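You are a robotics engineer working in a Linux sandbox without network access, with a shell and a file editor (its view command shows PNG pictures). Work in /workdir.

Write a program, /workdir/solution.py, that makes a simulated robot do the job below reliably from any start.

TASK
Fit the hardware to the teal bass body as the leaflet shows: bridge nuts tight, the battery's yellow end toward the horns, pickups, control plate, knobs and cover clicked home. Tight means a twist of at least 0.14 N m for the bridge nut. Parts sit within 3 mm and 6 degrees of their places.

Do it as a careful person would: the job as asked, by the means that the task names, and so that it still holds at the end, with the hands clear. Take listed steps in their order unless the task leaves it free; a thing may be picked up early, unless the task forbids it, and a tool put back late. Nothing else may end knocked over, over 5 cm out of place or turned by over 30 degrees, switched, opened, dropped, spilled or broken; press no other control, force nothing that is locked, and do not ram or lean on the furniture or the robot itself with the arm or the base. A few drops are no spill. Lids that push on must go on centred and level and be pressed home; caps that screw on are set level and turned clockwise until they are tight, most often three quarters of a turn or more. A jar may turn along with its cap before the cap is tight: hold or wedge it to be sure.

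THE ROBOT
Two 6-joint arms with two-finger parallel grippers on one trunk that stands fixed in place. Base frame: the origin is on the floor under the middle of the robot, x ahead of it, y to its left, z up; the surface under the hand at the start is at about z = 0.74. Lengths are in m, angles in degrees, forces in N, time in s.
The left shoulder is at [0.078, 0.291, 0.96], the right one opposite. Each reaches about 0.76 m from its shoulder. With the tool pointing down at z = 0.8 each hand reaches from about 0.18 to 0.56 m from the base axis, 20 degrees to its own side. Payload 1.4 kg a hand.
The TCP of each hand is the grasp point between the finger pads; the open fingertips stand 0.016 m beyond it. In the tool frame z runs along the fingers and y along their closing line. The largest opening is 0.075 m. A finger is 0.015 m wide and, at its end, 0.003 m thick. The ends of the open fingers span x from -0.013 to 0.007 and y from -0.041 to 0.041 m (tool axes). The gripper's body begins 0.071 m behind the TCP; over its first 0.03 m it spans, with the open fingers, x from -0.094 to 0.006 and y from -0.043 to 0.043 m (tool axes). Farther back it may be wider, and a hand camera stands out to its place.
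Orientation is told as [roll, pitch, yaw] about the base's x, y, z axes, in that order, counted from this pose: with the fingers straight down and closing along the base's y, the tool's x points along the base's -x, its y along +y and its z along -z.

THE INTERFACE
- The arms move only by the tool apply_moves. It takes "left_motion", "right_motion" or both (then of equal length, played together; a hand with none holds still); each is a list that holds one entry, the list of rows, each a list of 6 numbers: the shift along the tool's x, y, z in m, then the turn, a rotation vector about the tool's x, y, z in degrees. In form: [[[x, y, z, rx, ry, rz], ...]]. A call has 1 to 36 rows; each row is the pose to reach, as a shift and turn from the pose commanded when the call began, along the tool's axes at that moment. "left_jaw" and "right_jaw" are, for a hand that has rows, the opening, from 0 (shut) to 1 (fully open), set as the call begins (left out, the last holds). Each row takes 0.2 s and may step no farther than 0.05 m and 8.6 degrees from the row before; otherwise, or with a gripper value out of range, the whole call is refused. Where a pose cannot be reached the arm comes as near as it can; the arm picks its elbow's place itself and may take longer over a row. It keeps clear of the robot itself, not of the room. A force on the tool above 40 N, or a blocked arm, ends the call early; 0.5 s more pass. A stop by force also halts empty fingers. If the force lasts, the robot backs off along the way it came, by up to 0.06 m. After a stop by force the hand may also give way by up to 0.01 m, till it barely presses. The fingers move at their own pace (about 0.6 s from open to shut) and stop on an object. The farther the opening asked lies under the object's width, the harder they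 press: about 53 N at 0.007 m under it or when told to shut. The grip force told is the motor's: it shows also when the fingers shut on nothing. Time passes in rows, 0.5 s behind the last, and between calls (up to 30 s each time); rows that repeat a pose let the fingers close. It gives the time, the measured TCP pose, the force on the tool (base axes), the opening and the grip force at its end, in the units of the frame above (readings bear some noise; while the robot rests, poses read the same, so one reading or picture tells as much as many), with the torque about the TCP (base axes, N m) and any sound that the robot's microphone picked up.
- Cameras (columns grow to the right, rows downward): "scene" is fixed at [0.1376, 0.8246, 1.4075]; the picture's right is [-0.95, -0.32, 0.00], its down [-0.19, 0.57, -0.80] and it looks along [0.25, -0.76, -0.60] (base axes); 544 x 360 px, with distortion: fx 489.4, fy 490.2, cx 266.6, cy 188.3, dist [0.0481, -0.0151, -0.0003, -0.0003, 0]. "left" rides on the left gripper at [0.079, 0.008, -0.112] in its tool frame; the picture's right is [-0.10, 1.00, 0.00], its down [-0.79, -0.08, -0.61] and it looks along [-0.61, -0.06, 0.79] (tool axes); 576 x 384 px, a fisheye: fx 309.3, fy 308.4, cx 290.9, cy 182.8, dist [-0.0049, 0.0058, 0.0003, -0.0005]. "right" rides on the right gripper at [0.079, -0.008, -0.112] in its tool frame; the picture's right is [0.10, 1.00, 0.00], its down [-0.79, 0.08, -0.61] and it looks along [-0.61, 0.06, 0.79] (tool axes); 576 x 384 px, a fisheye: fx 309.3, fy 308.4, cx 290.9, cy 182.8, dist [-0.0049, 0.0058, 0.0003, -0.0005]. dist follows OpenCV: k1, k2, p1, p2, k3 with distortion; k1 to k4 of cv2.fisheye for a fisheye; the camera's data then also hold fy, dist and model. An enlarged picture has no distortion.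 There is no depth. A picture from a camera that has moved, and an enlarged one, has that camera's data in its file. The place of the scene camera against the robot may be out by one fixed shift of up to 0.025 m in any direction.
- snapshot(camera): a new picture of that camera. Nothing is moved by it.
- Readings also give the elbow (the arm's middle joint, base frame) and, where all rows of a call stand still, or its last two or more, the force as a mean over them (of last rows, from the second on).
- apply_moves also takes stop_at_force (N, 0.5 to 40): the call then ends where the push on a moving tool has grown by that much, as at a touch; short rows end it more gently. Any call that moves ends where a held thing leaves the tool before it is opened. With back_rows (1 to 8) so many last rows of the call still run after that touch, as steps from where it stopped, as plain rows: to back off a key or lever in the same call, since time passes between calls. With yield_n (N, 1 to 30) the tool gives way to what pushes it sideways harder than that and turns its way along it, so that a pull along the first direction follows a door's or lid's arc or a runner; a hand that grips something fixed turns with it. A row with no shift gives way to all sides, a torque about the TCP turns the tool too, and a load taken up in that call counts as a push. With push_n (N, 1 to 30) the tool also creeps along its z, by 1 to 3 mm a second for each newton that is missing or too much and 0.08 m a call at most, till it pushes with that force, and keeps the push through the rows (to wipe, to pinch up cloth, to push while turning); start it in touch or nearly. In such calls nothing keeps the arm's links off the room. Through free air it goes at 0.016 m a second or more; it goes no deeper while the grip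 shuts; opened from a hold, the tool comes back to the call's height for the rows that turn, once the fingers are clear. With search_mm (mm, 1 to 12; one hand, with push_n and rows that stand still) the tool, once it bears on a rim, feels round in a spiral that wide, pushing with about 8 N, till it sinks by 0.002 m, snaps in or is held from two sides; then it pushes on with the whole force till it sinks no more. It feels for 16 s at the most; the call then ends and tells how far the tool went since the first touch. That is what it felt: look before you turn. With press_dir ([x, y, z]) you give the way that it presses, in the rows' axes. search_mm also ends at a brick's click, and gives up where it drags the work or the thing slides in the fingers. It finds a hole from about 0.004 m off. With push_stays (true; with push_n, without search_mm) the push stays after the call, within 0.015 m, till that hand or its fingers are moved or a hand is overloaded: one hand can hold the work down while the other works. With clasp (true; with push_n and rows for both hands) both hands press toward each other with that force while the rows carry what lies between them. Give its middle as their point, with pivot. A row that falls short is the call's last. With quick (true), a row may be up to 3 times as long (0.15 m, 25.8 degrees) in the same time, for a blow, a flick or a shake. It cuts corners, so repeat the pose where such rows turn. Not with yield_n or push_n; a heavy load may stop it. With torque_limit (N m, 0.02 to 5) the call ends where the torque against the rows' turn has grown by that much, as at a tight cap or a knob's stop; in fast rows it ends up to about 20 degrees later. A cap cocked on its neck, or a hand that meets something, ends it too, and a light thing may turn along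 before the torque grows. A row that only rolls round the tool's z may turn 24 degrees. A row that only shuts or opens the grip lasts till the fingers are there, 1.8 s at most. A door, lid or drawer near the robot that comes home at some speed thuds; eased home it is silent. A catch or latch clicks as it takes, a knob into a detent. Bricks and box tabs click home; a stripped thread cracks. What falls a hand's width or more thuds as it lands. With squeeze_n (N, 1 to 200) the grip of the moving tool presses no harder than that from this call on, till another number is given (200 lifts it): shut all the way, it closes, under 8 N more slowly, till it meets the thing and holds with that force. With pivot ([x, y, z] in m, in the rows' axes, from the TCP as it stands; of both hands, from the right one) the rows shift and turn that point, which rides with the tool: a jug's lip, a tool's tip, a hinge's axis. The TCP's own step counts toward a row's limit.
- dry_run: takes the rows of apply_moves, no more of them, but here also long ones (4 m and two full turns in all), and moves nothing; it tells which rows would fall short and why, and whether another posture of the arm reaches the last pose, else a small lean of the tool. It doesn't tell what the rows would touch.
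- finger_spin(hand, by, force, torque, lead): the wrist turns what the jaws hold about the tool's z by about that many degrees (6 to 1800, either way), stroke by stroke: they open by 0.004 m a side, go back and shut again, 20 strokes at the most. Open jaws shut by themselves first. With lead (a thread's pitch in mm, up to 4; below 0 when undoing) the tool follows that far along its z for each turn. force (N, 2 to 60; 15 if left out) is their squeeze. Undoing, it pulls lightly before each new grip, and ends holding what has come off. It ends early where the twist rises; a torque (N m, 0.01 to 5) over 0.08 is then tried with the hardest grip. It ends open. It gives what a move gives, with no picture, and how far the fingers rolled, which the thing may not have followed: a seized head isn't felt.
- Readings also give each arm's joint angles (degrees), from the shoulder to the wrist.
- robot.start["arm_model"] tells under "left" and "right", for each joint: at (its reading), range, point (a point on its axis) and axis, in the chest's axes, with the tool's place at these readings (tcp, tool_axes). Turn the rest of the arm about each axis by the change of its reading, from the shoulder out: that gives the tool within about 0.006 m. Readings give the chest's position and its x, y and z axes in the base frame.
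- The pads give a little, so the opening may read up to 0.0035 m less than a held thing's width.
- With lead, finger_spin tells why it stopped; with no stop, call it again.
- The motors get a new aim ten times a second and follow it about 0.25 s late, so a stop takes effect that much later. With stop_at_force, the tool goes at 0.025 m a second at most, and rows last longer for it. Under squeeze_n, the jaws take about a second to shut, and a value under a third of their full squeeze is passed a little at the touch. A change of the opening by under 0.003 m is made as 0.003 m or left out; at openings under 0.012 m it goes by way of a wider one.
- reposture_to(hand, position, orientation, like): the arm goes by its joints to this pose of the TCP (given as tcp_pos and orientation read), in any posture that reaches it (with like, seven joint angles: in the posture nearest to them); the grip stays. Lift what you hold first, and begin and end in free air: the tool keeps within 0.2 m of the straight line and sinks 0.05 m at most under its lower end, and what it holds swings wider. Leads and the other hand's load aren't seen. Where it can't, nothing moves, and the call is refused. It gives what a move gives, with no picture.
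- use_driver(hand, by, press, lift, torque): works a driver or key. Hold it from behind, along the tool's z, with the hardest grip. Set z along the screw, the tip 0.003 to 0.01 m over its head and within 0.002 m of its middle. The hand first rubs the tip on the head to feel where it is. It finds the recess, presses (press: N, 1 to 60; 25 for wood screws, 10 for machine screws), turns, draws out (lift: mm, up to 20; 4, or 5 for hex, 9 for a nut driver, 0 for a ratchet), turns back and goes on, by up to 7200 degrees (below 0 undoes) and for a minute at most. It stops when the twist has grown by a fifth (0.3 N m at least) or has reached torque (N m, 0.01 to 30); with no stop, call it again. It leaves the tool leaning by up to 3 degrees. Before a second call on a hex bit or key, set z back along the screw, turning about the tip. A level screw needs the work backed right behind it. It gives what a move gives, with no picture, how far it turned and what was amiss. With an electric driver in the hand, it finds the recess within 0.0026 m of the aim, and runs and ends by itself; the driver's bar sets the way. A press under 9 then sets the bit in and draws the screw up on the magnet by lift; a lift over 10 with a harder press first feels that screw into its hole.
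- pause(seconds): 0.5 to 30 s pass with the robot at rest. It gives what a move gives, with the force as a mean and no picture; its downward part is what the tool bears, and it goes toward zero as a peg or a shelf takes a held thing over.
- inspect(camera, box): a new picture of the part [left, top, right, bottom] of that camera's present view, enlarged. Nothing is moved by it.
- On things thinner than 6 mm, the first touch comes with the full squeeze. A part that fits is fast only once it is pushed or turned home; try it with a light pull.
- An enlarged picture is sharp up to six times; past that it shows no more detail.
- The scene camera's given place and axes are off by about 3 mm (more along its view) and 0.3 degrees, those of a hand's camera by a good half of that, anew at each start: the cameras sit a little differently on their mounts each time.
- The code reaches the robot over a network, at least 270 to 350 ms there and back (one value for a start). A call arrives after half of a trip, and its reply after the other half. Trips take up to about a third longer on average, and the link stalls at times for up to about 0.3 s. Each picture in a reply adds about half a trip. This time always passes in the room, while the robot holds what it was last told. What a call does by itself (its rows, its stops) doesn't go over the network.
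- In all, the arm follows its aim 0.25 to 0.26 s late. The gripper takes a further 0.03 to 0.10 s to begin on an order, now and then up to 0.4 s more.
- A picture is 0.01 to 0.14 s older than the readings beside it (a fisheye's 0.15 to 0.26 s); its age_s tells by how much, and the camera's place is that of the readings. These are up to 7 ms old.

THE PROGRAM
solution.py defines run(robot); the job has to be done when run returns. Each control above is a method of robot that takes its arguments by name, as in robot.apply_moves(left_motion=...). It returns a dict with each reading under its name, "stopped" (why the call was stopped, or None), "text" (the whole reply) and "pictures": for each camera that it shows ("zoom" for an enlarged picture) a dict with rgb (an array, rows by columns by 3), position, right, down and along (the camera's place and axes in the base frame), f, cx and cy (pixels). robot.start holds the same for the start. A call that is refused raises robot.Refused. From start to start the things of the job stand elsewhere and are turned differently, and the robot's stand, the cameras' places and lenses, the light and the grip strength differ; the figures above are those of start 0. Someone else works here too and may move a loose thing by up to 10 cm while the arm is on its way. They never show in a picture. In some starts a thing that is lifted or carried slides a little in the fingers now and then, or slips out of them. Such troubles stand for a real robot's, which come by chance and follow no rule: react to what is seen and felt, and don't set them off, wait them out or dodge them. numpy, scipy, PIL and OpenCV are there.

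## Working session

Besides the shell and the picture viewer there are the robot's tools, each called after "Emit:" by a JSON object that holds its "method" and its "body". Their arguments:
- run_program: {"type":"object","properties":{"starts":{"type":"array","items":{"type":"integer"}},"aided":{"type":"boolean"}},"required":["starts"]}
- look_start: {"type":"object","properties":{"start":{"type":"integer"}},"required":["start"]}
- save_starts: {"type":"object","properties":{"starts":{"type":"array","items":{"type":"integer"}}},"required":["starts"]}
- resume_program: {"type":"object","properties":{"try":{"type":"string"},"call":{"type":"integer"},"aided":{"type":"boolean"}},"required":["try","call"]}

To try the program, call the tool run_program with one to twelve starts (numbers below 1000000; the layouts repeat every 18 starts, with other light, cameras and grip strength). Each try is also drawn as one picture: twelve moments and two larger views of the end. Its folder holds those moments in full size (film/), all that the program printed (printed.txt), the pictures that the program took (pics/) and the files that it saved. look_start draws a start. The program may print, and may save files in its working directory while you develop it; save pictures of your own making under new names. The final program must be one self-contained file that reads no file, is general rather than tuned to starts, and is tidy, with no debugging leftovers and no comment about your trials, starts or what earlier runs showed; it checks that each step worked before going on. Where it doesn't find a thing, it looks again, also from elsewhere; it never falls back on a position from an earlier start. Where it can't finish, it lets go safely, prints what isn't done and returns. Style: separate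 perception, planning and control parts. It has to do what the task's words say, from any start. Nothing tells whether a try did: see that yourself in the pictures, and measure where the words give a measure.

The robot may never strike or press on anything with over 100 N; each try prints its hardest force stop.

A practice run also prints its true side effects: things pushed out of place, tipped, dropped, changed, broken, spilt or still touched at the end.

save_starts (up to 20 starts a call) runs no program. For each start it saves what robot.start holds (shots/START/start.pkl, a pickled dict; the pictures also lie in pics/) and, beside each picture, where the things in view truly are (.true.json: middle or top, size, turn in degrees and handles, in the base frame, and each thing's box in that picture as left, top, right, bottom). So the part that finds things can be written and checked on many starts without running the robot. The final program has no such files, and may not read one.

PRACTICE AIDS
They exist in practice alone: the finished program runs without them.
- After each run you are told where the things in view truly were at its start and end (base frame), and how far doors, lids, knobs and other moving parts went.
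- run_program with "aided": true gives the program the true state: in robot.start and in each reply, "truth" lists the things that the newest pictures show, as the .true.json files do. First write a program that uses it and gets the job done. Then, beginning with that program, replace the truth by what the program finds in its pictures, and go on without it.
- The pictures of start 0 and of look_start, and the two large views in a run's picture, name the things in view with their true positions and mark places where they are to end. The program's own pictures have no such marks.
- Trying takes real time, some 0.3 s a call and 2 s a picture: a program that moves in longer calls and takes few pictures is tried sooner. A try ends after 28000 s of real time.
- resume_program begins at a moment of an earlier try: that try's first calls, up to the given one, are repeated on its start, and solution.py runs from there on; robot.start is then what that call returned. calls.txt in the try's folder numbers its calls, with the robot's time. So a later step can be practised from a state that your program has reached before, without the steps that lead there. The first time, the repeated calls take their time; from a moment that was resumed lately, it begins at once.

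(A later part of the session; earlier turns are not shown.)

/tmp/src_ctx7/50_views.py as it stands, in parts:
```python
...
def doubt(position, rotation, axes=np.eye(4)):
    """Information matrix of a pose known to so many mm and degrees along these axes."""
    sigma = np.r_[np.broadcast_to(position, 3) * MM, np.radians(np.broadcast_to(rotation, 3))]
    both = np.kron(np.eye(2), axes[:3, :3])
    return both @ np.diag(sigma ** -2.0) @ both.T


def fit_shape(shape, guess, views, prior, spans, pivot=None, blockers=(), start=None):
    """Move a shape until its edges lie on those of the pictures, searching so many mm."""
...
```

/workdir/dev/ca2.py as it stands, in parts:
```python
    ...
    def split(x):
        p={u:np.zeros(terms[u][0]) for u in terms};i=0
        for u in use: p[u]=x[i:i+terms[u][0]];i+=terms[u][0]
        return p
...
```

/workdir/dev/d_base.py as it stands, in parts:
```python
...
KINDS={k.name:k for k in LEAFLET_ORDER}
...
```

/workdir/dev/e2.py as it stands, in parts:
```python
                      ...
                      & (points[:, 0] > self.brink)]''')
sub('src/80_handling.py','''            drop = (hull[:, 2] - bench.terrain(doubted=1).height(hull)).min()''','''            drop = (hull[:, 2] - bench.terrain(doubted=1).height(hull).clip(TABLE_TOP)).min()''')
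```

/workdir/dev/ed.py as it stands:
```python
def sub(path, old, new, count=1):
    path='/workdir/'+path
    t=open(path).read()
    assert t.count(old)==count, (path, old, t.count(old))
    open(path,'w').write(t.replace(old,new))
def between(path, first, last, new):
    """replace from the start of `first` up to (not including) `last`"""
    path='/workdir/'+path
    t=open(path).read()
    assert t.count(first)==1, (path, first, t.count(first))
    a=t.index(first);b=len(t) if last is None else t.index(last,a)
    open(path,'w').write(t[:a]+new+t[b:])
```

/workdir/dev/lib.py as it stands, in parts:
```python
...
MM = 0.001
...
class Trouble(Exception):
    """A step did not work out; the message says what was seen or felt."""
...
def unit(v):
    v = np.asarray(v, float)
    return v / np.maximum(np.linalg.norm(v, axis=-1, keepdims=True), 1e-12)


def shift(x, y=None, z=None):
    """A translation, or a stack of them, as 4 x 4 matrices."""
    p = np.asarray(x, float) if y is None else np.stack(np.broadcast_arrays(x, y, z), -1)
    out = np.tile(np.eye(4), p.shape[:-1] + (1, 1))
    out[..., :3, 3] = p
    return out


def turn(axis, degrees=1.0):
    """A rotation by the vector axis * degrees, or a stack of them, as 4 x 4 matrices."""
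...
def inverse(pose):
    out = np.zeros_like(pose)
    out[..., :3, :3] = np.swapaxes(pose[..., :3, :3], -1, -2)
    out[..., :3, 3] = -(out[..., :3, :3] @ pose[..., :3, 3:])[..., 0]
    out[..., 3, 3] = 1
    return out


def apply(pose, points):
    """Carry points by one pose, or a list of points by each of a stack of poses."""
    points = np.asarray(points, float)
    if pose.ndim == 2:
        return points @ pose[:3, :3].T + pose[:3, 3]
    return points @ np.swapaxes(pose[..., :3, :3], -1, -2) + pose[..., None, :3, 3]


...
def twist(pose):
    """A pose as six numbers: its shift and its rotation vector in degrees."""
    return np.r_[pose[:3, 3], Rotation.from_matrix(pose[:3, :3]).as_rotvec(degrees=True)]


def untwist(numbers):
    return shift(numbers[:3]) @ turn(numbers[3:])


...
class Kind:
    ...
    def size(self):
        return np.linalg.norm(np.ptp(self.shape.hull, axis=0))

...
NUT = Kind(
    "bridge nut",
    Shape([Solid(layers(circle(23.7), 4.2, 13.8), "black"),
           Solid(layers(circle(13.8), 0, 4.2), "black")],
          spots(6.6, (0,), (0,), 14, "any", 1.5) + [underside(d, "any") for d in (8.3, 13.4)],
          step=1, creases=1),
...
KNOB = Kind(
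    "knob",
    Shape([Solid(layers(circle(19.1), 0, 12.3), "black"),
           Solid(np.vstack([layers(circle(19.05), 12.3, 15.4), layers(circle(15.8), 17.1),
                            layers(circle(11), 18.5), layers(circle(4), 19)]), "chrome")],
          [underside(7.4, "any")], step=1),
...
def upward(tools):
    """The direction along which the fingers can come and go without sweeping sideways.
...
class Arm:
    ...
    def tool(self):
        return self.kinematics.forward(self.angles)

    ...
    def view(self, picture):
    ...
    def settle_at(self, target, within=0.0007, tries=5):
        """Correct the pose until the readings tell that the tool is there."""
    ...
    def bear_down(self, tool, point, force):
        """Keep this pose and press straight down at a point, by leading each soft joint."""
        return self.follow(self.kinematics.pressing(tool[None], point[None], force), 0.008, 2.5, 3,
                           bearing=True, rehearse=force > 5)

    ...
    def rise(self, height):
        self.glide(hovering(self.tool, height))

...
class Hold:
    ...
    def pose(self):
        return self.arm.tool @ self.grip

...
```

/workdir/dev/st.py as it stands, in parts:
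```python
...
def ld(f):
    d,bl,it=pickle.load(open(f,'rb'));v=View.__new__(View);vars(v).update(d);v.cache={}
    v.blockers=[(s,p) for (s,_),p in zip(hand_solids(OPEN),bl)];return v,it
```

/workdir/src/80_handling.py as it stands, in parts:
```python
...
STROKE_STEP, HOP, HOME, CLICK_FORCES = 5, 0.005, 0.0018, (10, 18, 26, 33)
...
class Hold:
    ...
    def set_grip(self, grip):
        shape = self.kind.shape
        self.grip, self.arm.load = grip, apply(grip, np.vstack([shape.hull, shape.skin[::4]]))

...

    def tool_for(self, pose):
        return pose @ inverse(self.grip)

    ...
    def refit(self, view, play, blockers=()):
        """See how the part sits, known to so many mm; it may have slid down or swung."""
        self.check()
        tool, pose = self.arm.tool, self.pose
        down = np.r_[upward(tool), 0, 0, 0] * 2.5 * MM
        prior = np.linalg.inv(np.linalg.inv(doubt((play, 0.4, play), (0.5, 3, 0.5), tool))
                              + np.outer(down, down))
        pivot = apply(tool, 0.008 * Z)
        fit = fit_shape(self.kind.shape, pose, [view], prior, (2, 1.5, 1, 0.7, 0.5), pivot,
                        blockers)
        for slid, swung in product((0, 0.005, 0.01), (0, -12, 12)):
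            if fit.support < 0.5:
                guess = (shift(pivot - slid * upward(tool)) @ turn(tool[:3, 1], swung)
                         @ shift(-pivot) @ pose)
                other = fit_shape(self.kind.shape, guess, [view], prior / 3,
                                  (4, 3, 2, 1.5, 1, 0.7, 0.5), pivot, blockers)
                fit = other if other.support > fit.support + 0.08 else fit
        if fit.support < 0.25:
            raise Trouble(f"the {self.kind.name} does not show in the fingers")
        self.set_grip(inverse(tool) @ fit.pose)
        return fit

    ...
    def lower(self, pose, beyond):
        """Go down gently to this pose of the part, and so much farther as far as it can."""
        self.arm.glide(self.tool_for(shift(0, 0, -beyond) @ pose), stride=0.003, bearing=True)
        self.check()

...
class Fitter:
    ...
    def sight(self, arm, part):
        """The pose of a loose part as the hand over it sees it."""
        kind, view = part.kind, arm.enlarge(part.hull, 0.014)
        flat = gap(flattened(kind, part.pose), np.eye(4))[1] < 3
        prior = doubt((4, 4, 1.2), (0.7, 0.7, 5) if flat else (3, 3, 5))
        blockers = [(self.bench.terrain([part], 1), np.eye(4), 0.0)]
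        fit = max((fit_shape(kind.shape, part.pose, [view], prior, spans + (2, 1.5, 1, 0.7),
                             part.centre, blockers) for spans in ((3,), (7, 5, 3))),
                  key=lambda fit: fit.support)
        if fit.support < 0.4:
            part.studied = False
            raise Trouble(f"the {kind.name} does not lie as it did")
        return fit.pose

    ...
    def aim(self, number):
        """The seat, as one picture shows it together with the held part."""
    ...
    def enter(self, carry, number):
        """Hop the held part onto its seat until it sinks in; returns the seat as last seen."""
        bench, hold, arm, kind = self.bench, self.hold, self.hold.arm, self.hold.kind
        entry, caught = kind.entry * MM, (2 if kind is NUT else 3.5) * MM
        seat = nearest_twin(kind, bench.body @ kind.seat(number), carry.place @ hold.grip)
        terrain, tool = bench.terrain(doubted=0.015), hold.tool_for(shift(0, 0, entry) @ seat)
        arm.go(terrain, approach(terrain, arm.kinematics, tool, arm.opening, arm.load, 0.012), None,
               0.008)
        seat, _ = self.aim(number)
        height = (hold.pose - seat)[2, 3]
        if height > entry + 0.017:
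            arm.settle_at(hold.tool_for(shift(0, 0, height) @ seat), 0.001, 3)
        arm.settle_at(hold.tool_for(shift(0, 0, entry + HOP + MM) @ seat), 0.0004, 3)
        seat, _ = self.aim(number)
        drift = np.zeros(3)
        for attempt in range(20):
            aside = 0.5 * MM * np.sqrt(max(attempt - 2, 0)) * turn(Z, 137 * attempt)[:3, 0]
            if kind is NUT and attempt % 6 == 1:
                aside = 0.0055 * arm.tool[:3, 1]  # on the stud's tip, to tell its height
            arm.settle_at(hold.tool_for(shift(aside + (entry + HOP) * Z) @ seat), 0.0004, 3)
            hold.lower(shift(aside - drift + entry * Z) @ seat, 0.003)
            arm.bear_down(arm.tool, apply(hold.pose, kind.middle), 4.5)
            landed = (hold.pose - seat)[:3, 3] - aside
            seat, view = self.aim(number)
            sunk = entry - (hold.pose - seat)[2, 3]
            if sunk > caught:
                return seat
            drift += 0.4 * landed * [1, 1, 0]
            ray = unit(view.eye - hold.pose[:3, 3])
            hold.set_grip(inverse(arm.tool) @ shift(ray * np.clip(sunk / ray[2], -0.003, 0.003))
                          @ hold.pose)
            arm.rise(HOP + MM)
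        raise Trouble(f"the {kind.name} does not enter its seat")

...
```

```bash
cd /workdir && grep -n "reach" src/30_shapes.py; cat dev/st.py; cd dev; cat > /tmp/e4.py <<'EOF'
from ed import *
open('/workdir/src/50_views.py','a').write('''def fit_part(kind, guess, view, prior, spans, pivot, blockers=()):
    """Fit a part to one view, which tells its distance only as well as it shows its size."""
    ray = apply(guess, kind.middle) - view.eye
    unsure = np.r_[ray, 0, 0, 0] * MM / kind.size
    wider = np.linalg.inv(np.linalg.inv(prior) + np.outer(unsure, unsure))
    fit = fit_shape(kind.shape, guess, [view], wider, spans, pivot, blockers)
    change = fit.pose @ inverse(guess)
    move = np.r_[apply(change, pivot) - pivot, np.radians(twist(change)[3:])]
    return replace(fit, pose=shift(-unsure[:3] * (unsure @ wider @ move)) @ fit.pose)


''')
EOF
tail -c 200 ../src/50_views.py | od -c | tail -3; PYTHONPATH=. python3 /tmp/e4.py; cd ..; python3 dev/build.py; cat > dev/s3.py <<'EOF'
from st import *
import re,collections
R=collections.defaultdict(list);ray=np.array([-.54,0,.84])
for f in sorted(glob.glob('/workdir/runs/04[4-9]_*/log.txt')):
    files=sorted(glob.glob(os.path.dirname(f)+'/v_*_held.pkl'));i=-1;kind=None;aims=[]
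    for l in open(f):
        if l.startswith('=='): kind=KINDS[' '.join(l.split()[1:-1])];aims=[]
        m=re.match(r'  held \(([^)]*)\)',l)
        if m: i+=1;held=np.array(m[1].split(),float);aims=[]
        m=re.match(r'   aim off \(([^)]*)\) held \(([^)]*)\)',l)
        if m: aims.append((np.array(m[1].split(),float),np.array(m[2].split(),float)))
        if (l.startswith('   bear') or l.startswith('  measure')) and len(aims)>2:
            if len(aims)>3 or kind is KNOB and aims[2][0][2]>-7:
                v,(pose,)=ld(files[i]);tool=v.pose@inverse(v.local)
                old=inverse(untwist(held*[1e-3,1e-3,1e-3,1,1,1]))@inverse(tool)@pose
                down=np.r_[upward(tool),0,0,0]*2.5*MM
                prior=np.linalg.inv(np.linalg.inv(doubt((1.2,.4,1.2),(.5,3,.5),tool))+np.outer(down,down))
                fit=fit_part(kind,tool@old,v,prior,(2,1.5,1,.7,.5),apply(tool,.008*Z))
                r=unit(apply(pose,kind.middle)-v.eye)
                al=lambda p:(apply(p,kind.middle)-apply(tool@old,kind.middle))@r*1e3
                truth=al(pose)+sum(q[1][:3]@ray for q in aims[:3])+aims[2][0][2]/.8
                R[kind.name].append((truth,al(pose),al(fit.pose),fit.support))
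            aims=[]
for k,x in R.items():
    x=np.array(x);print(k,len(x),'rms none %.2f old %.2f new %.2f'%tuple(np.sqrt(np.mean(e**2)) for e in (x[:,0],x[:,0]-x[:,1],x[:,0]-x[:,2])),'mean new err %.2f'%(x[:,2]-x[:,0]).mean())
    if k in('knob','saddle'): print(x.T.round(1))
EOF
cd dev; OMP_NUM_THREADS=1 python3 s3.py
```

```text
142:        self.reach = np.linalg.norm(self.hull, axis=1).max()
import sys;sys.path.insert(0,'/workdir/dev')
from util import *
import __main__,lib;__main__.__dict__.update(vars(lib))
exec(open('/workdir/dev/d_base.py').read())
def state(t):
    f=sorted(glob.glob('/workdir/dev/states/%s_*'%t),key=os.path.getmtime)[-1]
    with open(f,'rb') as fh:
        start,n=pickle.load(fh);u=U(fh);u.robot=None;b,_=u.load()
    vars(b).setdefault("brink",b.mat[0,3]-.198);b.settle(b.body,b.mat);return b
def pit(t): return int(round(np.degrees(np.arcsin(t[2,0]))))
def hmap(T,centre=None,half=.12,scale=4,pts=None,top=.81):
    h=T.heights;im=cv2.applyColorMap((np.clip((h-.735)/(top-.735),0,1)*255).astype(np.uint8),cv2.COLORMAP_TURBO)[...,::-1]
    if centre is None: centre,half,scale=np.array([.45,0,0]),np.array([.35,.62,0]),2
    (x0,y0),(x1,y1)=(T.GRID.index(centre+s*np.array(half)) for s in(-1,1))
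    im=cv2.resize(np.ascontiguousarray(im[x0:x1,y0:y1]),None,fx=scale,fy=scale,interpolation=cv2.INTER_NEAREST)
    for p in ([] if pts is None else pts):
        c=((p[:2]-T.GRID.LOW)/T.GRID.cell-[x0,y0])*scale;cv2.circle(im,(int(c[1]),int(c[0])),1,(255,255,255),-1)
    return im[::-1,::-1]
def show(c): return '%s c%.1f w%.0f o%.0f %d>%d %s'%(c.hand,c.cost,c.width*1e3,c.opening*1e3,pit(c.pick),pit(c.place),'' if c.rest is None else (c.rest[:3,3]*1e3).round())
def load_view(b,run,name):
    d=json.load(open(f'/workdir/runs/{run}/pics/{name}.json'));d['rgb']=cv2.imread(f'/workdir/runs/{run}/pics/{name}.png')[...,::-1].copy()
    hand=name.split('_')[1];arm=b.arms[hand];v=View(d)
    told=inverse(arm.mount)@arm.lens.pose
    v.hand,v.read,v.white=hand,v.pose@inverse(told),arm.white;v.local=arm.lens.pose
    q=arm.kinematics.ideal.solve(v.read);v.pose=arm.kinematics.forward(q+arm.kinematics.error(q))@v.local
    v.blockers=[(shape,inverse(v.local)@pose) for shape,pose in hand_solids(OPEN)]
    return v
def snaps(run,lo=0,hi=1e9):
    n=[os.path.basename(f)[:-4] for f in glob.glob(f'/workdir/runs/{run}/pics/*.png') if 'zoom' not in f and 'scene' not in f]
    return sorted([x for x in n if lo<=int(x.split('_')[0])<=hi],key=lambda x:int(x.split('_')[0]))
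def ld(f):
    d,bl,it=pickle.load(open(f,'rb'));v=View.__new__(View);vars(v).update(d);v.cache={}
    v.blockers=[(s,p) for (s,_),p in zip(hand_solids(OPEN),bl)];return v,it
0000260   o   n   )  \n                   r   e   t   u   r   n       r
0000300   e   s   u   l   t  \n  \n  \n
0000310
bridge nut 11 rms none 1.64 old 1.77 new 2.02 mean new err -0.24
saddle 18 rms none 1.12 old 2.32 new 1.07 mean new err 0.73
[[-0.8 -0.6 -2.6 -2.5 -0.2 -0.2 -0.5 -0.1 -0.4 -0.2 -0.9 -1.1 -0.8 -0.6 -1.6 -1.5 -0.3  0.5]
 [ 0.   1.2  0.9  0.9  2.4  0.7  1.1  2.   2.1 -0.2  2.6  1.5  0.4  2.   0.3 -0.1  2.9  2.8]
 [-0.4 -0.5  0.1 -0.2 -0.3  0.1 -0.1 -0.1  0.2  0.1  0.1 -0.2 -0.4  0.   0.1 -0.4  0.4  0.1]
 [ 0.8  0.7  0.8  0.8  0.8  0.8  0.7  0.7  0.7  0.9  0.8  0.8  0.7  0.8  0.8  0.8  0.7  0.8]]
knob 10 rms none 5.02 old 4.68 new 4.64 mean new err 3.05
[[ -1.3  -0.3 -10.1  -1.5  -7.1  -1.4   2.2  -2.7  -2.   -8.8]
 [  0.4  -1.8  -2.7  -0.3   1.1  -0.7   1.4   4.    0.   -2.5]
 [ -0.6  -0.4  -1.2   0.7   1.1  -0.3  -0.1   1.   -0.3  -2.3]
 [  0.8   0.8   0.8   0.8   0.7   0.9   0.7   0.7   0.8   0.9]]
battery cover 12 rms none 1.53 old 1.33 new 1.55 mean new err 0.85
wide pickup 2 rms none 3.05 old 1.64 new 1.83 mean new err 0.72
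bridge 2 rms none 0.64 old 1.05 new 1.08 mean new err -1.01
slim pickup 5 rms none 1.68 old 1.05 new 1.14 mean new err -0.83
control plate 3 rms none 4.61 old 4.01 new 4.77 mean new err -2.63
```

```bash
cd /workdir/dev && cat > /tmp/e5.py <<'EOF'
from ed import *
between('src/80_handling.py','''        fit = fit_shape(self.kind.shape, pose, [view], prior, (2, 1.5''','''        if fit.support < 0.25:''','''        fit = fit_part(self.kind, pose, view, prior, (2, 1.5, 1, 0.7, 0.5), pivot, blockers)
        for slid, swung in product((0, 0.005, 0.01), (0, -12, 12)):
            if fit.support < 0.5:
                guess = (shift(pivot - slid * upward(tool)) @ turn(tool[:3, 1], swung)
                         @ shift(-pivot) @ pose)
                other = fit_part(self.kind, guess, view, prior / 3, (4, 3, 2, 1.5, 1, 0.7, 0.5),
                                 pivot, blockers)
                fit = other if other.support > fit.support + 0.08 else fit
''')
sub('src/80_handling.py','''        fit = max((fit_shape(kind.shape, part.pose, [view], prior, spans + (2, 1.5, 1, 0.7),
                             part.centre, blockers) for spans in ((3,), (7, 5, 3))),
                  key=lambda fit: fit.support)''','''        fit = max((fit_part(kind, part.pose, view, prior, spans + (2, 1.5, 1, 0.7), part.centre,
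                            blockers) for spans in ((3,), (7, 5, 3))), key=lambda fit: fit.support)''')
between('src/80_handling.py','''        drift = np.zeros(3)
''','''        raise Trouble(f"the {kind.name} does not enter its seat")''','''        drift, unsure = np.zeros(3), False
        for attempt in range(20):
            gauging = unsure or kind is NUT and attempt % 6 == 1  # on the pin's tip, for its height
            aside = (0.0055 * arm.tool[:3, 1] if gauging else
                     0.5 * MM * np.sqrt(max(attempt - 2, 0)) * turn(Z, 137 * attempt)[:3, 0])
            arm.settle_at(hold.tool_for(shift(aside + (entry + HOP) * Z) @ seat), 0.0004, 3)
            hold.lower(shift(aside - drift + entry * Z) @ seat, 0.003)
            arm.bear_down(arm.tool, apply(hold.pose, kind.middle), 4.5)
            landed = (hold.pose - seat)[:3, 3] - aside
            seat, view = self.aim(number)
            sunk = entry - (hold.pose - seat)[2, 3]
            if sunk > caught and not gauging:
                return seat
            unsure = sunk > 0.0035 and not gauging
            if not unsure:
                drift += 0.4 * landed * [1, 1, 0]
                ray = unit(view.eye - hold.pose[:3, 3])
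                hold.move(ray * np.clip(sunk / ray[2], -0.003, 0.003))
            arm.rise(HOP + MM + max(sunk, 0))
''')
sub('src/80_handling.py','''(2 if kind is NUT else 3.5) * MM''','''{NUT: 2, KNOB: 8}.get(kind, 3.5) * MM''')
sub('src/80_handling.py','''    def tool_for(self, pose):''','''    def move(self, by):
        """Take the part to be so much off from where it was thought to be."""
        self.set_grip(inverse(self.arm.tool) @ shift(by) @ self.pose)

    def tool_for(self, pose):''')
EOF
PYTHONPATH=. python3 /tmp/e5.py; cd ..; grep -B28 -A8 "TROUBLE" runs/046_start76/log.txt | cut -c1-170
```

```text
   ! [989|1185]  ["right hand out of reach, approached as far as the arm can: row 1 (row 1: the arm would meet the robot's body; short by 0.007 m and 1.0 degrees)"]
   aim off (0.3 0.1 8.1 -0.1 0.1 0.0) held (1.6 -0.2 -2.4 -0.2 -0.4 -0.1) 0.59 seat (0.3 0.6 -0.8) 0.79 0.87
   ! [995|1192]  ["right hand out of reach, approached as far as the arm can: row 3 (row 3: the arm would meet the robot's body; short by 0.005 m and 0.0 degrees)"]
   ! [996|1193]  ["right hand out of reach, approached as far as the arm can: row 1 (row 1: the arm would meet the robot's body; short by 0.007 m and 1.0 degrees)"]
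   aim off (0.2 0.1 8.1 0.4 -0.1 -0.0) held (1.6 -0.3 -2.4 -0.1 -0.2 0.0) 0.59 seat (0.6 0.6 -0.6) 0.73 0.86
   ! [1003|1200]  ["right hand out of reach, approached as far as the arm can: row 1 (row 1: the arm would meet the robot's body; short by 0.007 m and 1.0 degrees)"]
   aim off (0.2 0.2 6.4 -0.3 -1.6 0.0) held (0.7 0.0 -0.8 0.0 0.5 0.0) 0.60 seat (0.5 0.6 -1.0) 0.80 0.87
   ! [1009|1206]  ["right hand out of reach, approached as far as the arm can: row 2 (row 2: the arm would meet the robot's body; short by 0.006 m and 0.0 degrees)"]
   ! [1010|1207]  ["right hand out of reach, approached as far as the arm can: row 1 (row 1: the arm would meet the robot's body; short by 0.007 m and 1.0 degrees)"]
   aim off (0.5 -0.1 6.8 0.3 0.8 -0.0) held (1.8 -0.2 -2.9 -0.0 -0.6 0.0) 0.62 seat (0.3 0.9 -0.4) 0.73 0.88
   ! [1016|1213]  ["right hand out of reach, approached as far as the arm can: row 2 (row 2: the arm would meet the robot's body; short by 0.003 m and 0.0 degrees)"]
   ! [1017|1214]  ["right hand out of reach, approached as far as the arm can: row 1 (row 1: the arm would meet the robot's body; short by 0.008 m and 1.0 degrees)"]
   aim off (0.2 -0.0 6.5 -0.3 -0.7 0.0) held (1.5 -0.1 -2.0 -0.1 0.3 -0.1) 0.62 seat (0.9 0.7 0.1) 0.80 0.87
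   ! [1023|1221]  ["right hand out of reach, approached as far as the arm can: row 7 (row 7: the arm would meet the robot's body; short by 0.003 m and 0.0 degrees)"]
   ! [1024|1222]  ["right hand out of reach, approached as far as the arm can: row 1 (row 1: the arm would meet the robot's body; short by 0.007 m and 1.0 degrees)"]
   aim off (0.3 -0.1 6.4 -0.1 -0.1 0.0) held (1.9 -0.3 -2.4 -0.0 -0.1 0.0) 0.62 seat (0.0 1.8 0.2) 0.72 0.87
   ! [1030|1228]  ["right hand out of reach, approached as far as the arm can: row 5 (row 5: the arm would meet the robot's body; short by 0.004 m and 0.0 degrees)"]
   ! [1031|1229]  ["right hand out of reach, approached as far as the arm can: row 1 (row 1: the arm would meet the robot's body; short by 0.008 m and 1.0 degrees)"]
   aim off (0.3 -0.2 6.5 0.6 -0.2 -0.0) held (1.7 -0.1 -2.6 -0.0 0.0 0.0) 0.62 seat (-1.2 2.0 0.8) 0.77 0.86
   ! [1038|1237]  ["right hand out of reach, approached as far as the arm can: row 2 (row 2: the arm would meet the robot's body; short by 0.006 m and 1.0 degrees)"]
   aim off (0.2 -0.1 6.5 -0.2 -0.7 0.0) held (1.7 0.0 -2.4 0.0 -0.0 0.0) 0.61 seat (0.2 1.4 0.3) 0.73 0.87
   ! [1044|1244]  ["right hand out of reach, approached as far as the arm can: row 5 (row 5: the arm would meet the robot's body; short by 0.006 m and 0.0 degrees)"]
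   ! [1045|1245]  ["right hand out of reach, approached as far as the arm can: row 1 (row 1: the arm would meet the robot's body; short by 0.008 m and 1.0 degrees)"]
   aim off (0.3 0.1 6.7 0.2 -0.6 -0.0) held (1.2 -0.1 -2.1 0.1 0.5 0.0) 0.63 seat (-1.6 2.0 0.6) 0.72 0.86
   ! [1052|1252]  ["right hand out of reach, approached as far as the arm can: row 2 (row 2: the arm would meet the robot's body; short by 0.008 m and 2.0 degrees)"]
   aim off (0.4 -0.2 6.0 0.5 -0.0 -0.0) held (1.6 -0.2 -2.7 -0.0 -0.1 -0.0) 0.62 seat (-0.8 1.7 0.4) 0.79 0.86
   ! [1059|1260]  ["right hand out of reach, approached as far as the arm can: row 1 (row 1: the arm would meet the robot's body; short by 0.006 m and 1.0 degrees)"]
   aim off (0.4 0.0 5.8 -0.5 -0.1 0.0) held (1.5 -0.1 -2.3 0.0 0.1 0.0) 0.63 seat (-1.0 1.8 0.5) 0.77 0.88
  TROUBLE [1061|1262] the knob does not enter its seat
  held (1.7 -0.9 -2.9 -0.2 -0.5 -0.0) 0.55 w18.0
Trying again: the knob does not enter its seat.
== knob 1
  study [1088|1291] knob (557 -169 762) T0 s0.66 n 2 sup 0.67 col 1.00 sure 9.0
  plan [1088|1292] right  c1.9 r1.4 w19 o30 7>7 
  sight (1.1 -2.6 -0.7) 0.3 deg sup 0.69
  held (0.4 0.5 -0.5 -0.0 -0.2 0.0) 0.81 w17.8
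   aim off (-4.1 -4.1 4.1 -0.4 0.1 -0.0) held (0.3 -0.5 0.2 0.1 -0.2 -0.0) 0.82 seat (0.3 2.5 0.3) 0.67 0.61
```

```bash
cd /workdir; grep -B27 -A10 "TROUBLE" runs/046_start56/log.txt | cut -c1-170 | awk '/== bridge nut|TROUBLE/{p=1} 1' | head -120
```

```text
  held (1.0 0.4 -0.1 -0.1 0.2 0.1) 0.70 w21.3
  held (-0.5 -0.2 -0.6 0.1 -0.2 -0.2) 0.70 w21.3
  plan [469|718] left  c3.3 r2.1 w24 o35 -45>45 
  sight (-0.2 -0.2 0.6) 0.2 deg sup 0.59
  held (-1.2 1.2 1.4 0.2 5.8 0.1) 0.67 w21.3
   aim off (7.1 -0.3 10.5 -0.0 -0.9 -0.0) held (-0.4 -1.4 0.2 0.2 -0.1 0.1) 0.76 seat (0.3 0.0 1.4) 0.57 0.80
   aim off (0.3 2.9 10.0 5.8 -1.3 0.0) held (2.5 0.6 -1.9 -0.1 -5.8 -0.0) 0.76 seat (-0.8 -1.0 -0.5) 0.45 0.73
   aim off (1.0 0.1 -1.0 0.5 0.1 0.0) held (0.1 -0.3 -0.1 -0.1 -0.5 -0.1) 0.75 seat (-0.7 -0.1 -0.4) 0.55 0.70
   aim off (-4.2 -0.2 2.8 -0.2 -0.0 -0.0) held (-0.8 0.0 0.9 0.0 -0.1 0.0) 0.73 seat (-0.4 0.0 -0.5) 0.51 0.72
   aim off (1.2 0.1 -0.8 0.8 -0.2 0.0) held (1.8 0.2 -2.3 -0.1 -0.1 -0.1) 0.73 seat (-1.0 0.3 -0.8) 0.54 0.69
   aim off (1.0 0.2 -0.8 0.4 -0.0 0.0) held (0.1 -0.3 0.7 -0.1 -0.4 -0.1) 0.75 seat (-0.1 1.2 -0.5) 0.54 0.71
   aim off (1.3 0.3 0.1 0.4 -0.6 -0.0) held (-0.4 0.4 1.0 -0.2 -0.5 -0.1) 0.77 seat (-1.3 -0.2 -0.9) 0.52 0.69
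   aim off (1.1 0.3 -0.6 0.7 -0.4 0.0) held (-0.2 -0.4 -0.3 -0.1 -0.3 -0.0) 0.77 seat (-0.7 0.4 -0.6) 0.52 0.73
   aim off (0.9 0.2 -1.2 0.6 -0.2 0.0) held (-0.5 0.0 0.6 -0.0 -0.3 0.0) 0.77 seat (-0.9 0.9 -0.2) 0.55 0.73
   aim off (-6.8 0.7 3.8 -0.9 -0.2 0.0) held (-0.4 0.1 0.9 -0.2 0.4 -0.1) 0.74 seat (-1.0 0.8 -1.0) 0.56 0.72
   aim off (1.2 0.3 -0.6 1.1 0.0 0.0) held (1.2 -0.0 -1.6 0.0 -1.3 0.1) 0.75 seat (-1.2 1.0 -1.4) 0.56 0.70
   aim off (-2.2 -1.7 3.2 -2.0 -0.3 0.0) held (-0.4 -0.0 0.0 -0.0 0.9 0.0) 0.72 seat (-0.4 2.0 -0.7) 0.58 0.72
   aim off (1.2 0.3 -0.2 0.6 0.2 0.0) held (2.3 -0.2 -2.2 -0.0 -0.2 0.0) 0.76 seat (-1.3 1.4 -1.3) 0.54 0.70
   aim off (1.2 0.3 -0.3 0.5 -0.5 -0.0) held (-0.4 0.1 0.1 -0.1 -0.8 -0.1) 0.74 seat (-0.9 2.3 -1.5) 0.55 0.70
   aim off (-1.4 -1.1 3.2 -0.9 0.3 0.0) held (-0.1 0.0 0.3 -0.1 0.3 -0.1) 0.73 seat (-1.2 1.2 -0.9) 0.57 0.71
   aim off (-9.1 2.7 -2.0 1.3 -0.1 -0.0) held (2.0 -0.1 -2.2 0.0 -1.5 -0.0) 0.70 seat (-0.8 2.2 0.4) 0.58 0.78
   aim off (1.0 0.6 -0.1 0.9 -0.2 -0.0) held (-0.5 0.2 1.2 -0.2 -1.3 -0.3) 0.73 seat (-0.8 2.7 -1.2) 0.57 0.71
   aim off (1.1 1.1 0.9 1.5 0.3 -0.0) held (0.3 0.1 -0.0 -0.2 -1.3 -0.2) 0.74 seat (-2.1 0.8 -1.6) 0.54 0.67
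   aim off (0.9 0.9 0.1 1.2 -0.1 -0.0) held (0.7 -0.2 -0.5 -0.2 -1.3 -0.4) 0.74 seat (-1.0 2.0 -1.1) 0.60 0.69
   aim off (-2.6 -0.8 3.3 -2.1 0.4 0.0) held (-0.7 0.2 0.7 -0.1 1.3 -0.1) 0.72 seat (-0.9 1.9 -0.8) 0.65 0.71
   aim off (1.1 0.2 -1.4 0.7 -0.6 -0.0) held (1.5 -0.3 -1.7 0.1 -0.3 0.1) 0.70 seat (-1.5 1.6 -0.9) 0.58 0.70
   aim off (-5.2 -0.8 3.6 -1.9 0.1 0.0) held (-0.4 0.2 0.4 -0.1 0.9 -0.1) 0.72 seat (-1.5 1.6 -1.4) 0.66 0.70
  TROUBLE [626|869] the bridge nut does not enter its seat
  held (-2.8 1.3 -0.5 0.1 14.1 0.2) 0.55 w21.3
Trying again: the bridge nut does not enter its seat.
== bridge nut 1
  study [651|894] bridge nut (276 -123 804) T91 s0.63 n 2 sup 0.61 col 0.48 sure 9.0
  plan [651|900] left  c6.9 r2.2 w24 o35 -46>45 
  sight (0.1 0.9 0.8) 0.4 deg sup 0.57
  held (-0.7 1.4 1.1 0.2 5.0 0.1) 0.73 w21.3
   aim off (1.5 -1.1 13.8 4.0 -0.4 0.0) held (1.0 -0.8 -1.0 0.0 -4.2 0.0) 0.78 seat (-1.3 0.1 0.7) 0.48 0.78
   aim off (0.4 0.8 4.4 0.8 0.3 0.0) held (0.2 -0.2 0.1 -0.1 -0.5 -0.1) 0.64 seat (-1.5 -0.4 1.0) 0.52 0.70
   aim off (0.7 -0.0 -1.5 0.6 0.2 0.0) held (-0.1 -0.2 -0.2 -0.2 -0.3 -0.2) 0.71 seat (-1.9 0.2 -0.2) 0.52 0.70
--
== saddle 1
  measure [1008|1234] -2.0 col 0.76 [([0.334, 0.113, 0.806], 0)]
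== saddle 2
  measure [1010|1236] -3.0 col 0.70 [([0.352, 0.114, 0.806], 0)]
== saddle 3
  measure [1012|1237] -1.4 col 0.95 [([0.372, 0.113, 0.806], 0)]
== control plate 0
  study [1019|1244] control plate (389 -274 767) T78 s0.76 n 2 sup 0.57 col 0.83 sure 9.0
  plan [1019|1247] right  c10.3 r1.5 w22 o33 7>7 rest (410 -118 803)
  sight (-1.1 2.3 0.8) 0.1 deg sup 0.68
  held (-1.1 0.9 -0.7 0.2 -0.6 0.6) 0.66 w22.4
  held (1.1 0.2 -4.0 -0.2 -1.6 -0.5) 0.63 w22.4
  plan [1036|1263] right  c3.9 r3.0 w46 o57 -56>22 
  sight (0.0 1.0 1.9) 1.1 deg sup 0.75
  held (-0.6 1.1 0.7 -0.8 -1.1 -0.2) 0.70 w44.8
   aim off (7.8 3.1 9.2 -0.1 -1.2 -0.5) held (-0.3 -0.5 0.3 0.3 0.4 0.2) 0.82 seat (-2.2 -1.8 1.1) 0.76 
   aim off (-1.1 -0.6 5.3 0.1 0.7 0.1) held (0.1 -0.1 0.0 0.0 0.4 -0.0) 0.81 seat (0.0 -0.1 1.2) 0.70 
   aim off (4.7 -1.2 5.3 1.1 -1.0 -0.2) held (0.1 -0.0 -0.0 -0.0 -0.2 -0.0) 0.82 seat (0.1 -0.3 -4.9) 0.50 
   aim off (-1.8 3.8 0.7 -0.4 0.2 -0.0) held (1.5 -0.4 -2.4 0.1 0.1 0.1) 0.82 seat (0.0 0.0 -0.4) 0.74 
   aim off (1.6 -0.3 -15.8 -0.7 -1.5 0.2) held (0.3 -0.0 -1.0 0.1 -0.6 -0.0) 0.83 seat (1.3 -1.2 0.7) 0.76 
   bear 10 (-0.8 1.4 -1.1) 0.6 deg F (0 -2 10)
   bear 18 (0.0 1.4 -2.4) 0.5 deg F (-3 -3 17)
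   ! [1077|1299]  ['heard: snap']
   bear 26 (-0.1 1.3 -4.5) 0.3 deg F (2 0 25)
  measure [1083|1305] -0.0 col 1.00 [([0.244, 0.061, 0.791], 0)]
CHECKPOINT control plate call 1084 t 2181.5
== knob 0
  TROUBLE [1094|1317] the knob is not where it was
Trying again: the knob is not where it was.
== knob 0
  study [1106|1328] knob (542 -313 762) T0 s0.67 n 2 sup 0.64 col 1.00 sure 9.0
  plan [1106|1331] right  c2.0 r1.7 w19 o30 15>15 
  sight (-0.1 0.7 0.1) 0.4 deg sup 0.61
  held (-0.8 0.2 0.3 -0.1 -0.3 -0.0) 0.79 w17.9
   aim off (-3.3 3.6 15.3 0.1 -0.1 0.0) held (0.8 0.3 -0.3 -0.2 0.1 -0.0) 0.80 seat (2.7 0.6 -0.1) 0.52 0.65
   aim off (-1.0 -1.1 3.8 -0.2 0.1 -0.0) held (0.3 0.4 -0.5 -0.0 -0.2 0.0) 0.78 seat (0.6 -1.1 0.1) 0.75 0.65
   aim off (0.3 -0.1 -10.5 -0.2 -0.2 -0.0) held (0.0 -0.5 0.4 0.1 0.5 -0.0) 0.75 seat (0.5 -2.1 -0.6) 0.00 0.78
   bear 10 (-0.1 0.7 -0.8) 0.1 deg F (1 1 11)
--
  exam pale (421 -306 760) 27 ['knob (420 -303 762) T0 s0.68']
find 135 missing {} exams 22 [1232|1472] ['knob (420 -303 762) T0 s0.68']
  study [1238|1478] knob (420 -303 762) T0 s0.68 n 2 sup 0.63 col 1.00 sure 9.0
  plan [1238|1480] right  c1.6 r1.3 w19 o30 -15>-15 
  sight (1.3 -0.8 0.5) 0.2 deg sup 0.68
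  held (-0.3 1.2 -0.7 0.1 -0.7 0.1) 0.87 w17.6
   aim off (1.0 -1.6 10.5 0.4 -1.1 -0.0) held (-0.1 0.2 0.3 0.0 -0.9 0.0) 0.80 seat (0.3 0.5 0.9) 0.68 0.62
   aim off (-0.3 1.3 7.2 0.3 0.1 -0.0) held (-0.3 0.1 0.2 0.0 0.1 0.0) 0.78 seat (1.0 0.6 0.3) 0.50 0.59
   aim off (0.5 0.9 -10.1 -0.6 0.2 0.0) held (0.1 -0.0 0.2 -0.0 0.4 -0.0) 0.78 seat (0.1 -0.3 0.6) 0.59 0.62
   bear 10 (-0.2 0.2 -0.9) 0.2 deg F (1 -0 10)
   ! [1264|1501]  ['heard: snap']
   bear 18 (-0.2 -0.9 -2.6) 0.4 deg F (0 1 18)
  measure [1270|1506] 0.2 col 0.98 [([0.245, 0.021, 0.807], 0)]
CHECKPOINT knob call 1271 t 2539.8
== battery 0
  study [1277|1512] battery (478 -281 765) T0 s0.70 n 2 sup 0.66 col 1.00 sure 9.0
  plan [1277|1514] right  c2.9 r1.3 w17 o28 -15>-15 
  sight (0.3 0.1 1.4) 0.4 deg sup 0.72
  held (-1.5 1.5 -0.7 -0.0 -0.3 0.2) 0.68 w16.2
   aim off (-0.2 4.3 9.2 -1.6 -0.1 0.1) held (0.0 0.1 -0.0 0.4 0.7 0.3) 0.71 seat (1.0 -1.5 1.4) 0.77 
   aim off (0.2 -1.5 5.5 0.0 -0.0 -0.2) held (0.2 0.3 0.5 -0.1 0.0 0.1) 0.71 seat (0.3 -0.9 1.9) 0.76 
   aim off (-0.3 -1.2 -14.9 -0.3 0.2 -0.2) held (-0.2 -0.3 -0.5 0.2 -0.1 0.0) 0.62 seat (-0.6 -1.1 1.2) 0.67 
  measure [1306|1535] -0.7 col 1.00 [([0.439, 0.053, 0.785], 0)]
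CHECKPOINT battery call 1307 t 2596.2
== battery cover 0
  study [1317|1550] battery cover (555 -428 753) T27 s0.80 n 3 sup 0.75 col 1.00 sure 9.0
  plan [1317|1554] right  c6.0 r4.4 w32 o42 -19>-23 
  TROUBLE [1320|1557] the battery cover does not lie as it did
Trying again: the battery cover does not lie as it did.
== battery cover 0
  study [1339|1578] battery cover (555 -427 753) T28 s0.80 n 3 sup 0.66 col 1.00 sure 9.0
  plan [1339|1580] right  c8.8 r3.8 w63 o69 -13>15 rest (289 -95 792)
  sight (-0.6 4.5 3.3) 3.9 deg sup 0.72
  held (0.2 0.2 4.4 -0.1 -5.1 -0.1) 0.77 w61.9
  held (-0.1 -0.2 2.3 -0.1 -5.7 0.0) 0.72 w61.9
  plan [1360|1595] left  c1.6 r1.3 w32 o42 -7>-7 
  sight (1.9 0.9 -0.8) 1.0 deg sup 0.78
  held (0.6 -0.0 -0.7 -0.1 0.6 -1.1) 0.84 w30.8
```

```bash
cd /workdir; grep -n "" runs/046_start60/log.txt | sed -n '/== bridge nut/,$p' | grep -v "exam pale\|bear \|measure\|CHECKP" | cut -c1-165 | awk '/TROUBLE/{for(i=(NR>4?NR-4:1);i<NR;i++)if(!(i in done)){print L[i];done[i]=1};print;done[NR]=1;n=3;L[NR]=$0;next}{L[NR]=$0;if(n>0){print;done[NR]=1;n--}}'
```

```text
86:== bridge nut 0
87:  study [440|655] bridge nut (190 380 751) T52 s0.74 n 3 sup 0.65 col 1.00 sure 9.0
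88:  plan [440|660] left  c10.7 r4.1 w24 o35 10>-30 rest (416 51 804)
89:  sight (-0.7 -0.6 0.4) 1.4 deg sup 0.66
90:  TROUBLE [452|672] the bridge nut does not show in the fingers
91:Trying again: the bridge nut does not show in the fingers.
92:== bridge nut 0
93:  study [482|697] bridge nut (190 377 751) T47 s0.74 n 3 sup 0.72 col 1.00 sure 9.0
147:== saddle 0
148:  study [814|1048] saddle (467 428 747) T89 s0.76 n 3 sup 0.67 col 1.00 sure 2.2
149:  plan DRAG [814|1073] left r5.4 (-110.9 45.9 0.0) 0 149
150:  sight (-0.7 0.7 0.2) 0.5 deg sup 0.79
152:  TROUBLE [835|1093] the saddle is not where it was
153:Trying again: the saddle is not where it was.
154:== saddle 0
155:  exam yellow (456 424 760) 23 ['saddle (465 431 747) T89 s0.77']
156:find 110 missing {} exams 21 [846|1102] ['saddle (465 431 747) T89 s0.77']
157:  study [856|1114] saddle (464 428 747) T90 s0.77 n 3 sup 0.63 col 1.00 sure 2.0
158:  plan DRAG [856|1137] left r6.8 (-80.0 0.0 0.0) -7 -135
159:  sight (2.5 0.6 -0.8) 0.8 deg sup 0.77
161:  TROUBLE [877|1156] the saddle is not where it was
162:Trying again: the saddle is not where it was.
163:== saddle 0
164:  exam yellow (462 422 760) 22 ['saddle (467 430 747) T90 s0.78']
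165:find 130 missing {} exams 22 [890|1168] ['saddle (467 430 747) T90 s0.78']
166:  study [900|1181] saddle (466 428 747) T90 s0.78 n 3 sup 0.61 col 1.00 sure 2.2
167:  plan DRAG [900|1202] left r5.7 (-73.9 30.6 0.0) -38 180
168:  sight (1.3 0.3 1.0) 1.0 deg sup 0.76
170:  TROUBLE [925|1225] the saddle is not where it was
171:Trying again: the saddle is not where it was.
172:== saddle 0
173:  exam yellow (458 423 760) 23 ['saddle (466 430 747) T90 s0.78']
174:find 123 missing {} exams 23 [936|1235] ['saddle (466 430 747) T90 s0.78']
175:  study [946|1248] saddle (466 428 747) T90 s0.78 n 3 sup 0.62 col 1.00 sure 2.8
176:  plan DRAG [946|1269] left r4.9 (50.0 0.0 0.0) 7 -60
177:  sight (-1.3 0.3 -0.5) 0.3 deg sup 0.76
179:  TROUBLE [969|1289] the saddle is not where it was
180:Trying again: the saddle is not where it was.
181:== saddle 0
182:  exam yellow (460 428 760) 20 ['saddle (469 427 747) T92 s0.73']
183:find 131 missing {} exams 24 [979|1298] ['saddle (469 427 747) T92 s0.73']
184:  study [989|1312] saddle (466 429 747) T89 s0.73 n 3 sup 0.66 col 1.00 sure 2.4
185:  plan DRAG [989|1336] left r6.9 (-50.0 0.0 0.0) 8 104
186:  sight (-1.1 0.2 0.6) 0.5 deg sup 0.66
188:  TROUBLE [1011|1357] the saddle is not where it was
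189:Trying again: the saddle is not where it was.
190:== saddle 0
191:  exam yellow (464 421 760) 25 ['saddle (465 429 747) T90 s0.76']
192:find 130 missing {} exams 25 [1021|1366] ['saddle (465 429 747) T90 s0.76']
193:  study [1031|1378] saddle (467 427 747) T89 s0.76 n 3 sup 0.59 col 1.00 sure 2.2
194:  plan DRAG [1031|1406] left r6.5 (-73.9 30.6 0.0) -30 135
195:  sight (0.1 0.2 -0.3) 0.7 deg sup 0.55
197:  TROUBLE [1053|1426] the saddle is not where it was
198:Trying again: the saddle is not where it was.
199:== saddle 0
200:  exam yellow (460 426 760) 21 ['saddle (467 430 747) T90 s0.80']
201:find 123 missing {} exams 26 [1063|1435] ['saddle (467 430 747) T90 s0.80']
202:  study [1074|1449] saddle (466 429 747) T89 s0.80 n 3 sup 0.49 col 1.00 sure 2.4
203:  plan DRAG [1074|1479] left r7.2 (-73.9 30.6 0.0) 7 -165
204:  sight (-0.6 -0.1 -0.5) 0.7 deg sup 0.77
206:  TROUBLE [1096|1500] the saddle is not where it was
207:Trying again: the saddle is not where it was.
208:== saddle 0
209:  exam yellow (452 428 760) 23 ['saddle (465 430 747) T89 s0.75']
216:  sight (-0.8 0.9 -0.1) 3.0 deg sup 0.72
217:  held (1.0 0.1 -1.4 0.0 2.2 -0.1) 0.81 w15.0
218:  held (0.2 -0.6 -0.1 0.2 0.2 -0.1) 0.57 w15.0
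219:  plan [1160|1571] right  c1.3 r1.1 w16 o27 -8>-8 
220:  TROUBLE [1164|1575] the saddle does not lie as it did
221:Trying again: the saddle does not lie as it did.
222:== saddle 0
223:  study [1176|1585] saddle (386 -46 802) T0 s0.75 n 2 sup 0.46 col 0.52 sure 2.1
284:== knob 2
285:  study [1376|1762] knob (615 -295 762) T0 s0.66 n 2 sup 0.67 col 1.00 sure 9.0
286:  plan [1376|1763] right  c2.4 r1.9 w19 o30 15>15 
287:  sight (0.4 -1.0 -2.9) 1.2 deg sup 0.68
288:  TROUBLE [1383|1767] the right hand is held up on its way down
289:Trying again: the right hand is held up on its way down.
290:== knob 2
291:  plan [1389|1773] right  c3.5 r2.2 w19 o30 -21>-23 
292:  TROUBLE [1392|1776] the knob does not lie as it did
293:Trying again: the knob does not lie as it did.
294:== knob 2
295:  study [1406|1787] knob (610 -295 762) T0 s0.66 n 2 sup 0.64 col 1.00 sure 9.0
324:   aim off (-0.3 -0.6 0.6 0.5 -0.3 -0.1) held (0.7 -0.1 -1.4 -0.0 0.0 0.0) 0.70 seat (-0.9 0.1 -1.2) 0.44 
325:   aim off (-0.1 -0.2 -0.3 0.2 0.7 0.3) held (0.6 0.1 -1.0 -0.0 -0.0 0.0) 0.70 seat (0.6 -1.0 -0.3) 0.32 
326:   aim off (0.5 1.5 -1.1 0.4 0.0 -0.1) held (-0.4 0.1 0.5 0.1 -0.0 0.1) 0.73 seat (0.5 -1.3 0.5) 0.33 
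327:   aim off (0.6 0.5 -1.3 -0.0 0.1 -0.0) held (-0.2 -0.2 0.6 0.1 -0.0 -0.1) 0.72 seat (-0.3 -1.2 1.1) 0.32 
328:  TROUBLE [1568|1913] the seat of the battery does not show
329:  held (0.2 1.1 0.1 0.5 1.0 0.4) 0.73 w16.2
330:Trying again: the seat of the battery does not show.
331:== battery 0
354:   aim off (0.8 1.3 -0.2 0.2 -0.4 -0.1) held (0.2 0.1 -0.2 -0.0 0.0 0.0) 0.76 seat (-0.1 -0.1 26.0) 0.44 
355:   aim off (-3.2 -1.9 0.8 -0.4 0.4 -0.2) held (-0.0 0.2 -0.2 0.1 -0.1 0.1) 0.77 seat (-0.2 0.5 25.5) 0.51 
356:   aim off (1.1 -2.2 -0.6 0.0 -0.3 0.0) held (0.5 -0.3 0.1 -0.1 0.1 -0.2) 0.73 seat (-0.3 0.3 25.9) 0.49 
357:   aim off (0.5 2.7 0.3 -0.5 -0.1 -0.2) held (-0.2 0.0 -0.3 0.1 -0.0 -0.0) 0.77 seat (-0.2 -0.1 25.8) 0.43 
358:  TROUBLE [1745|2055] the battery does not enter its seat
359:  held (0.9 1.3 1.3 0.9 -1.4 0.5) 0.81 w16.2
360:Trying again: the battery does not enter its seat.
361:== battery 0
```

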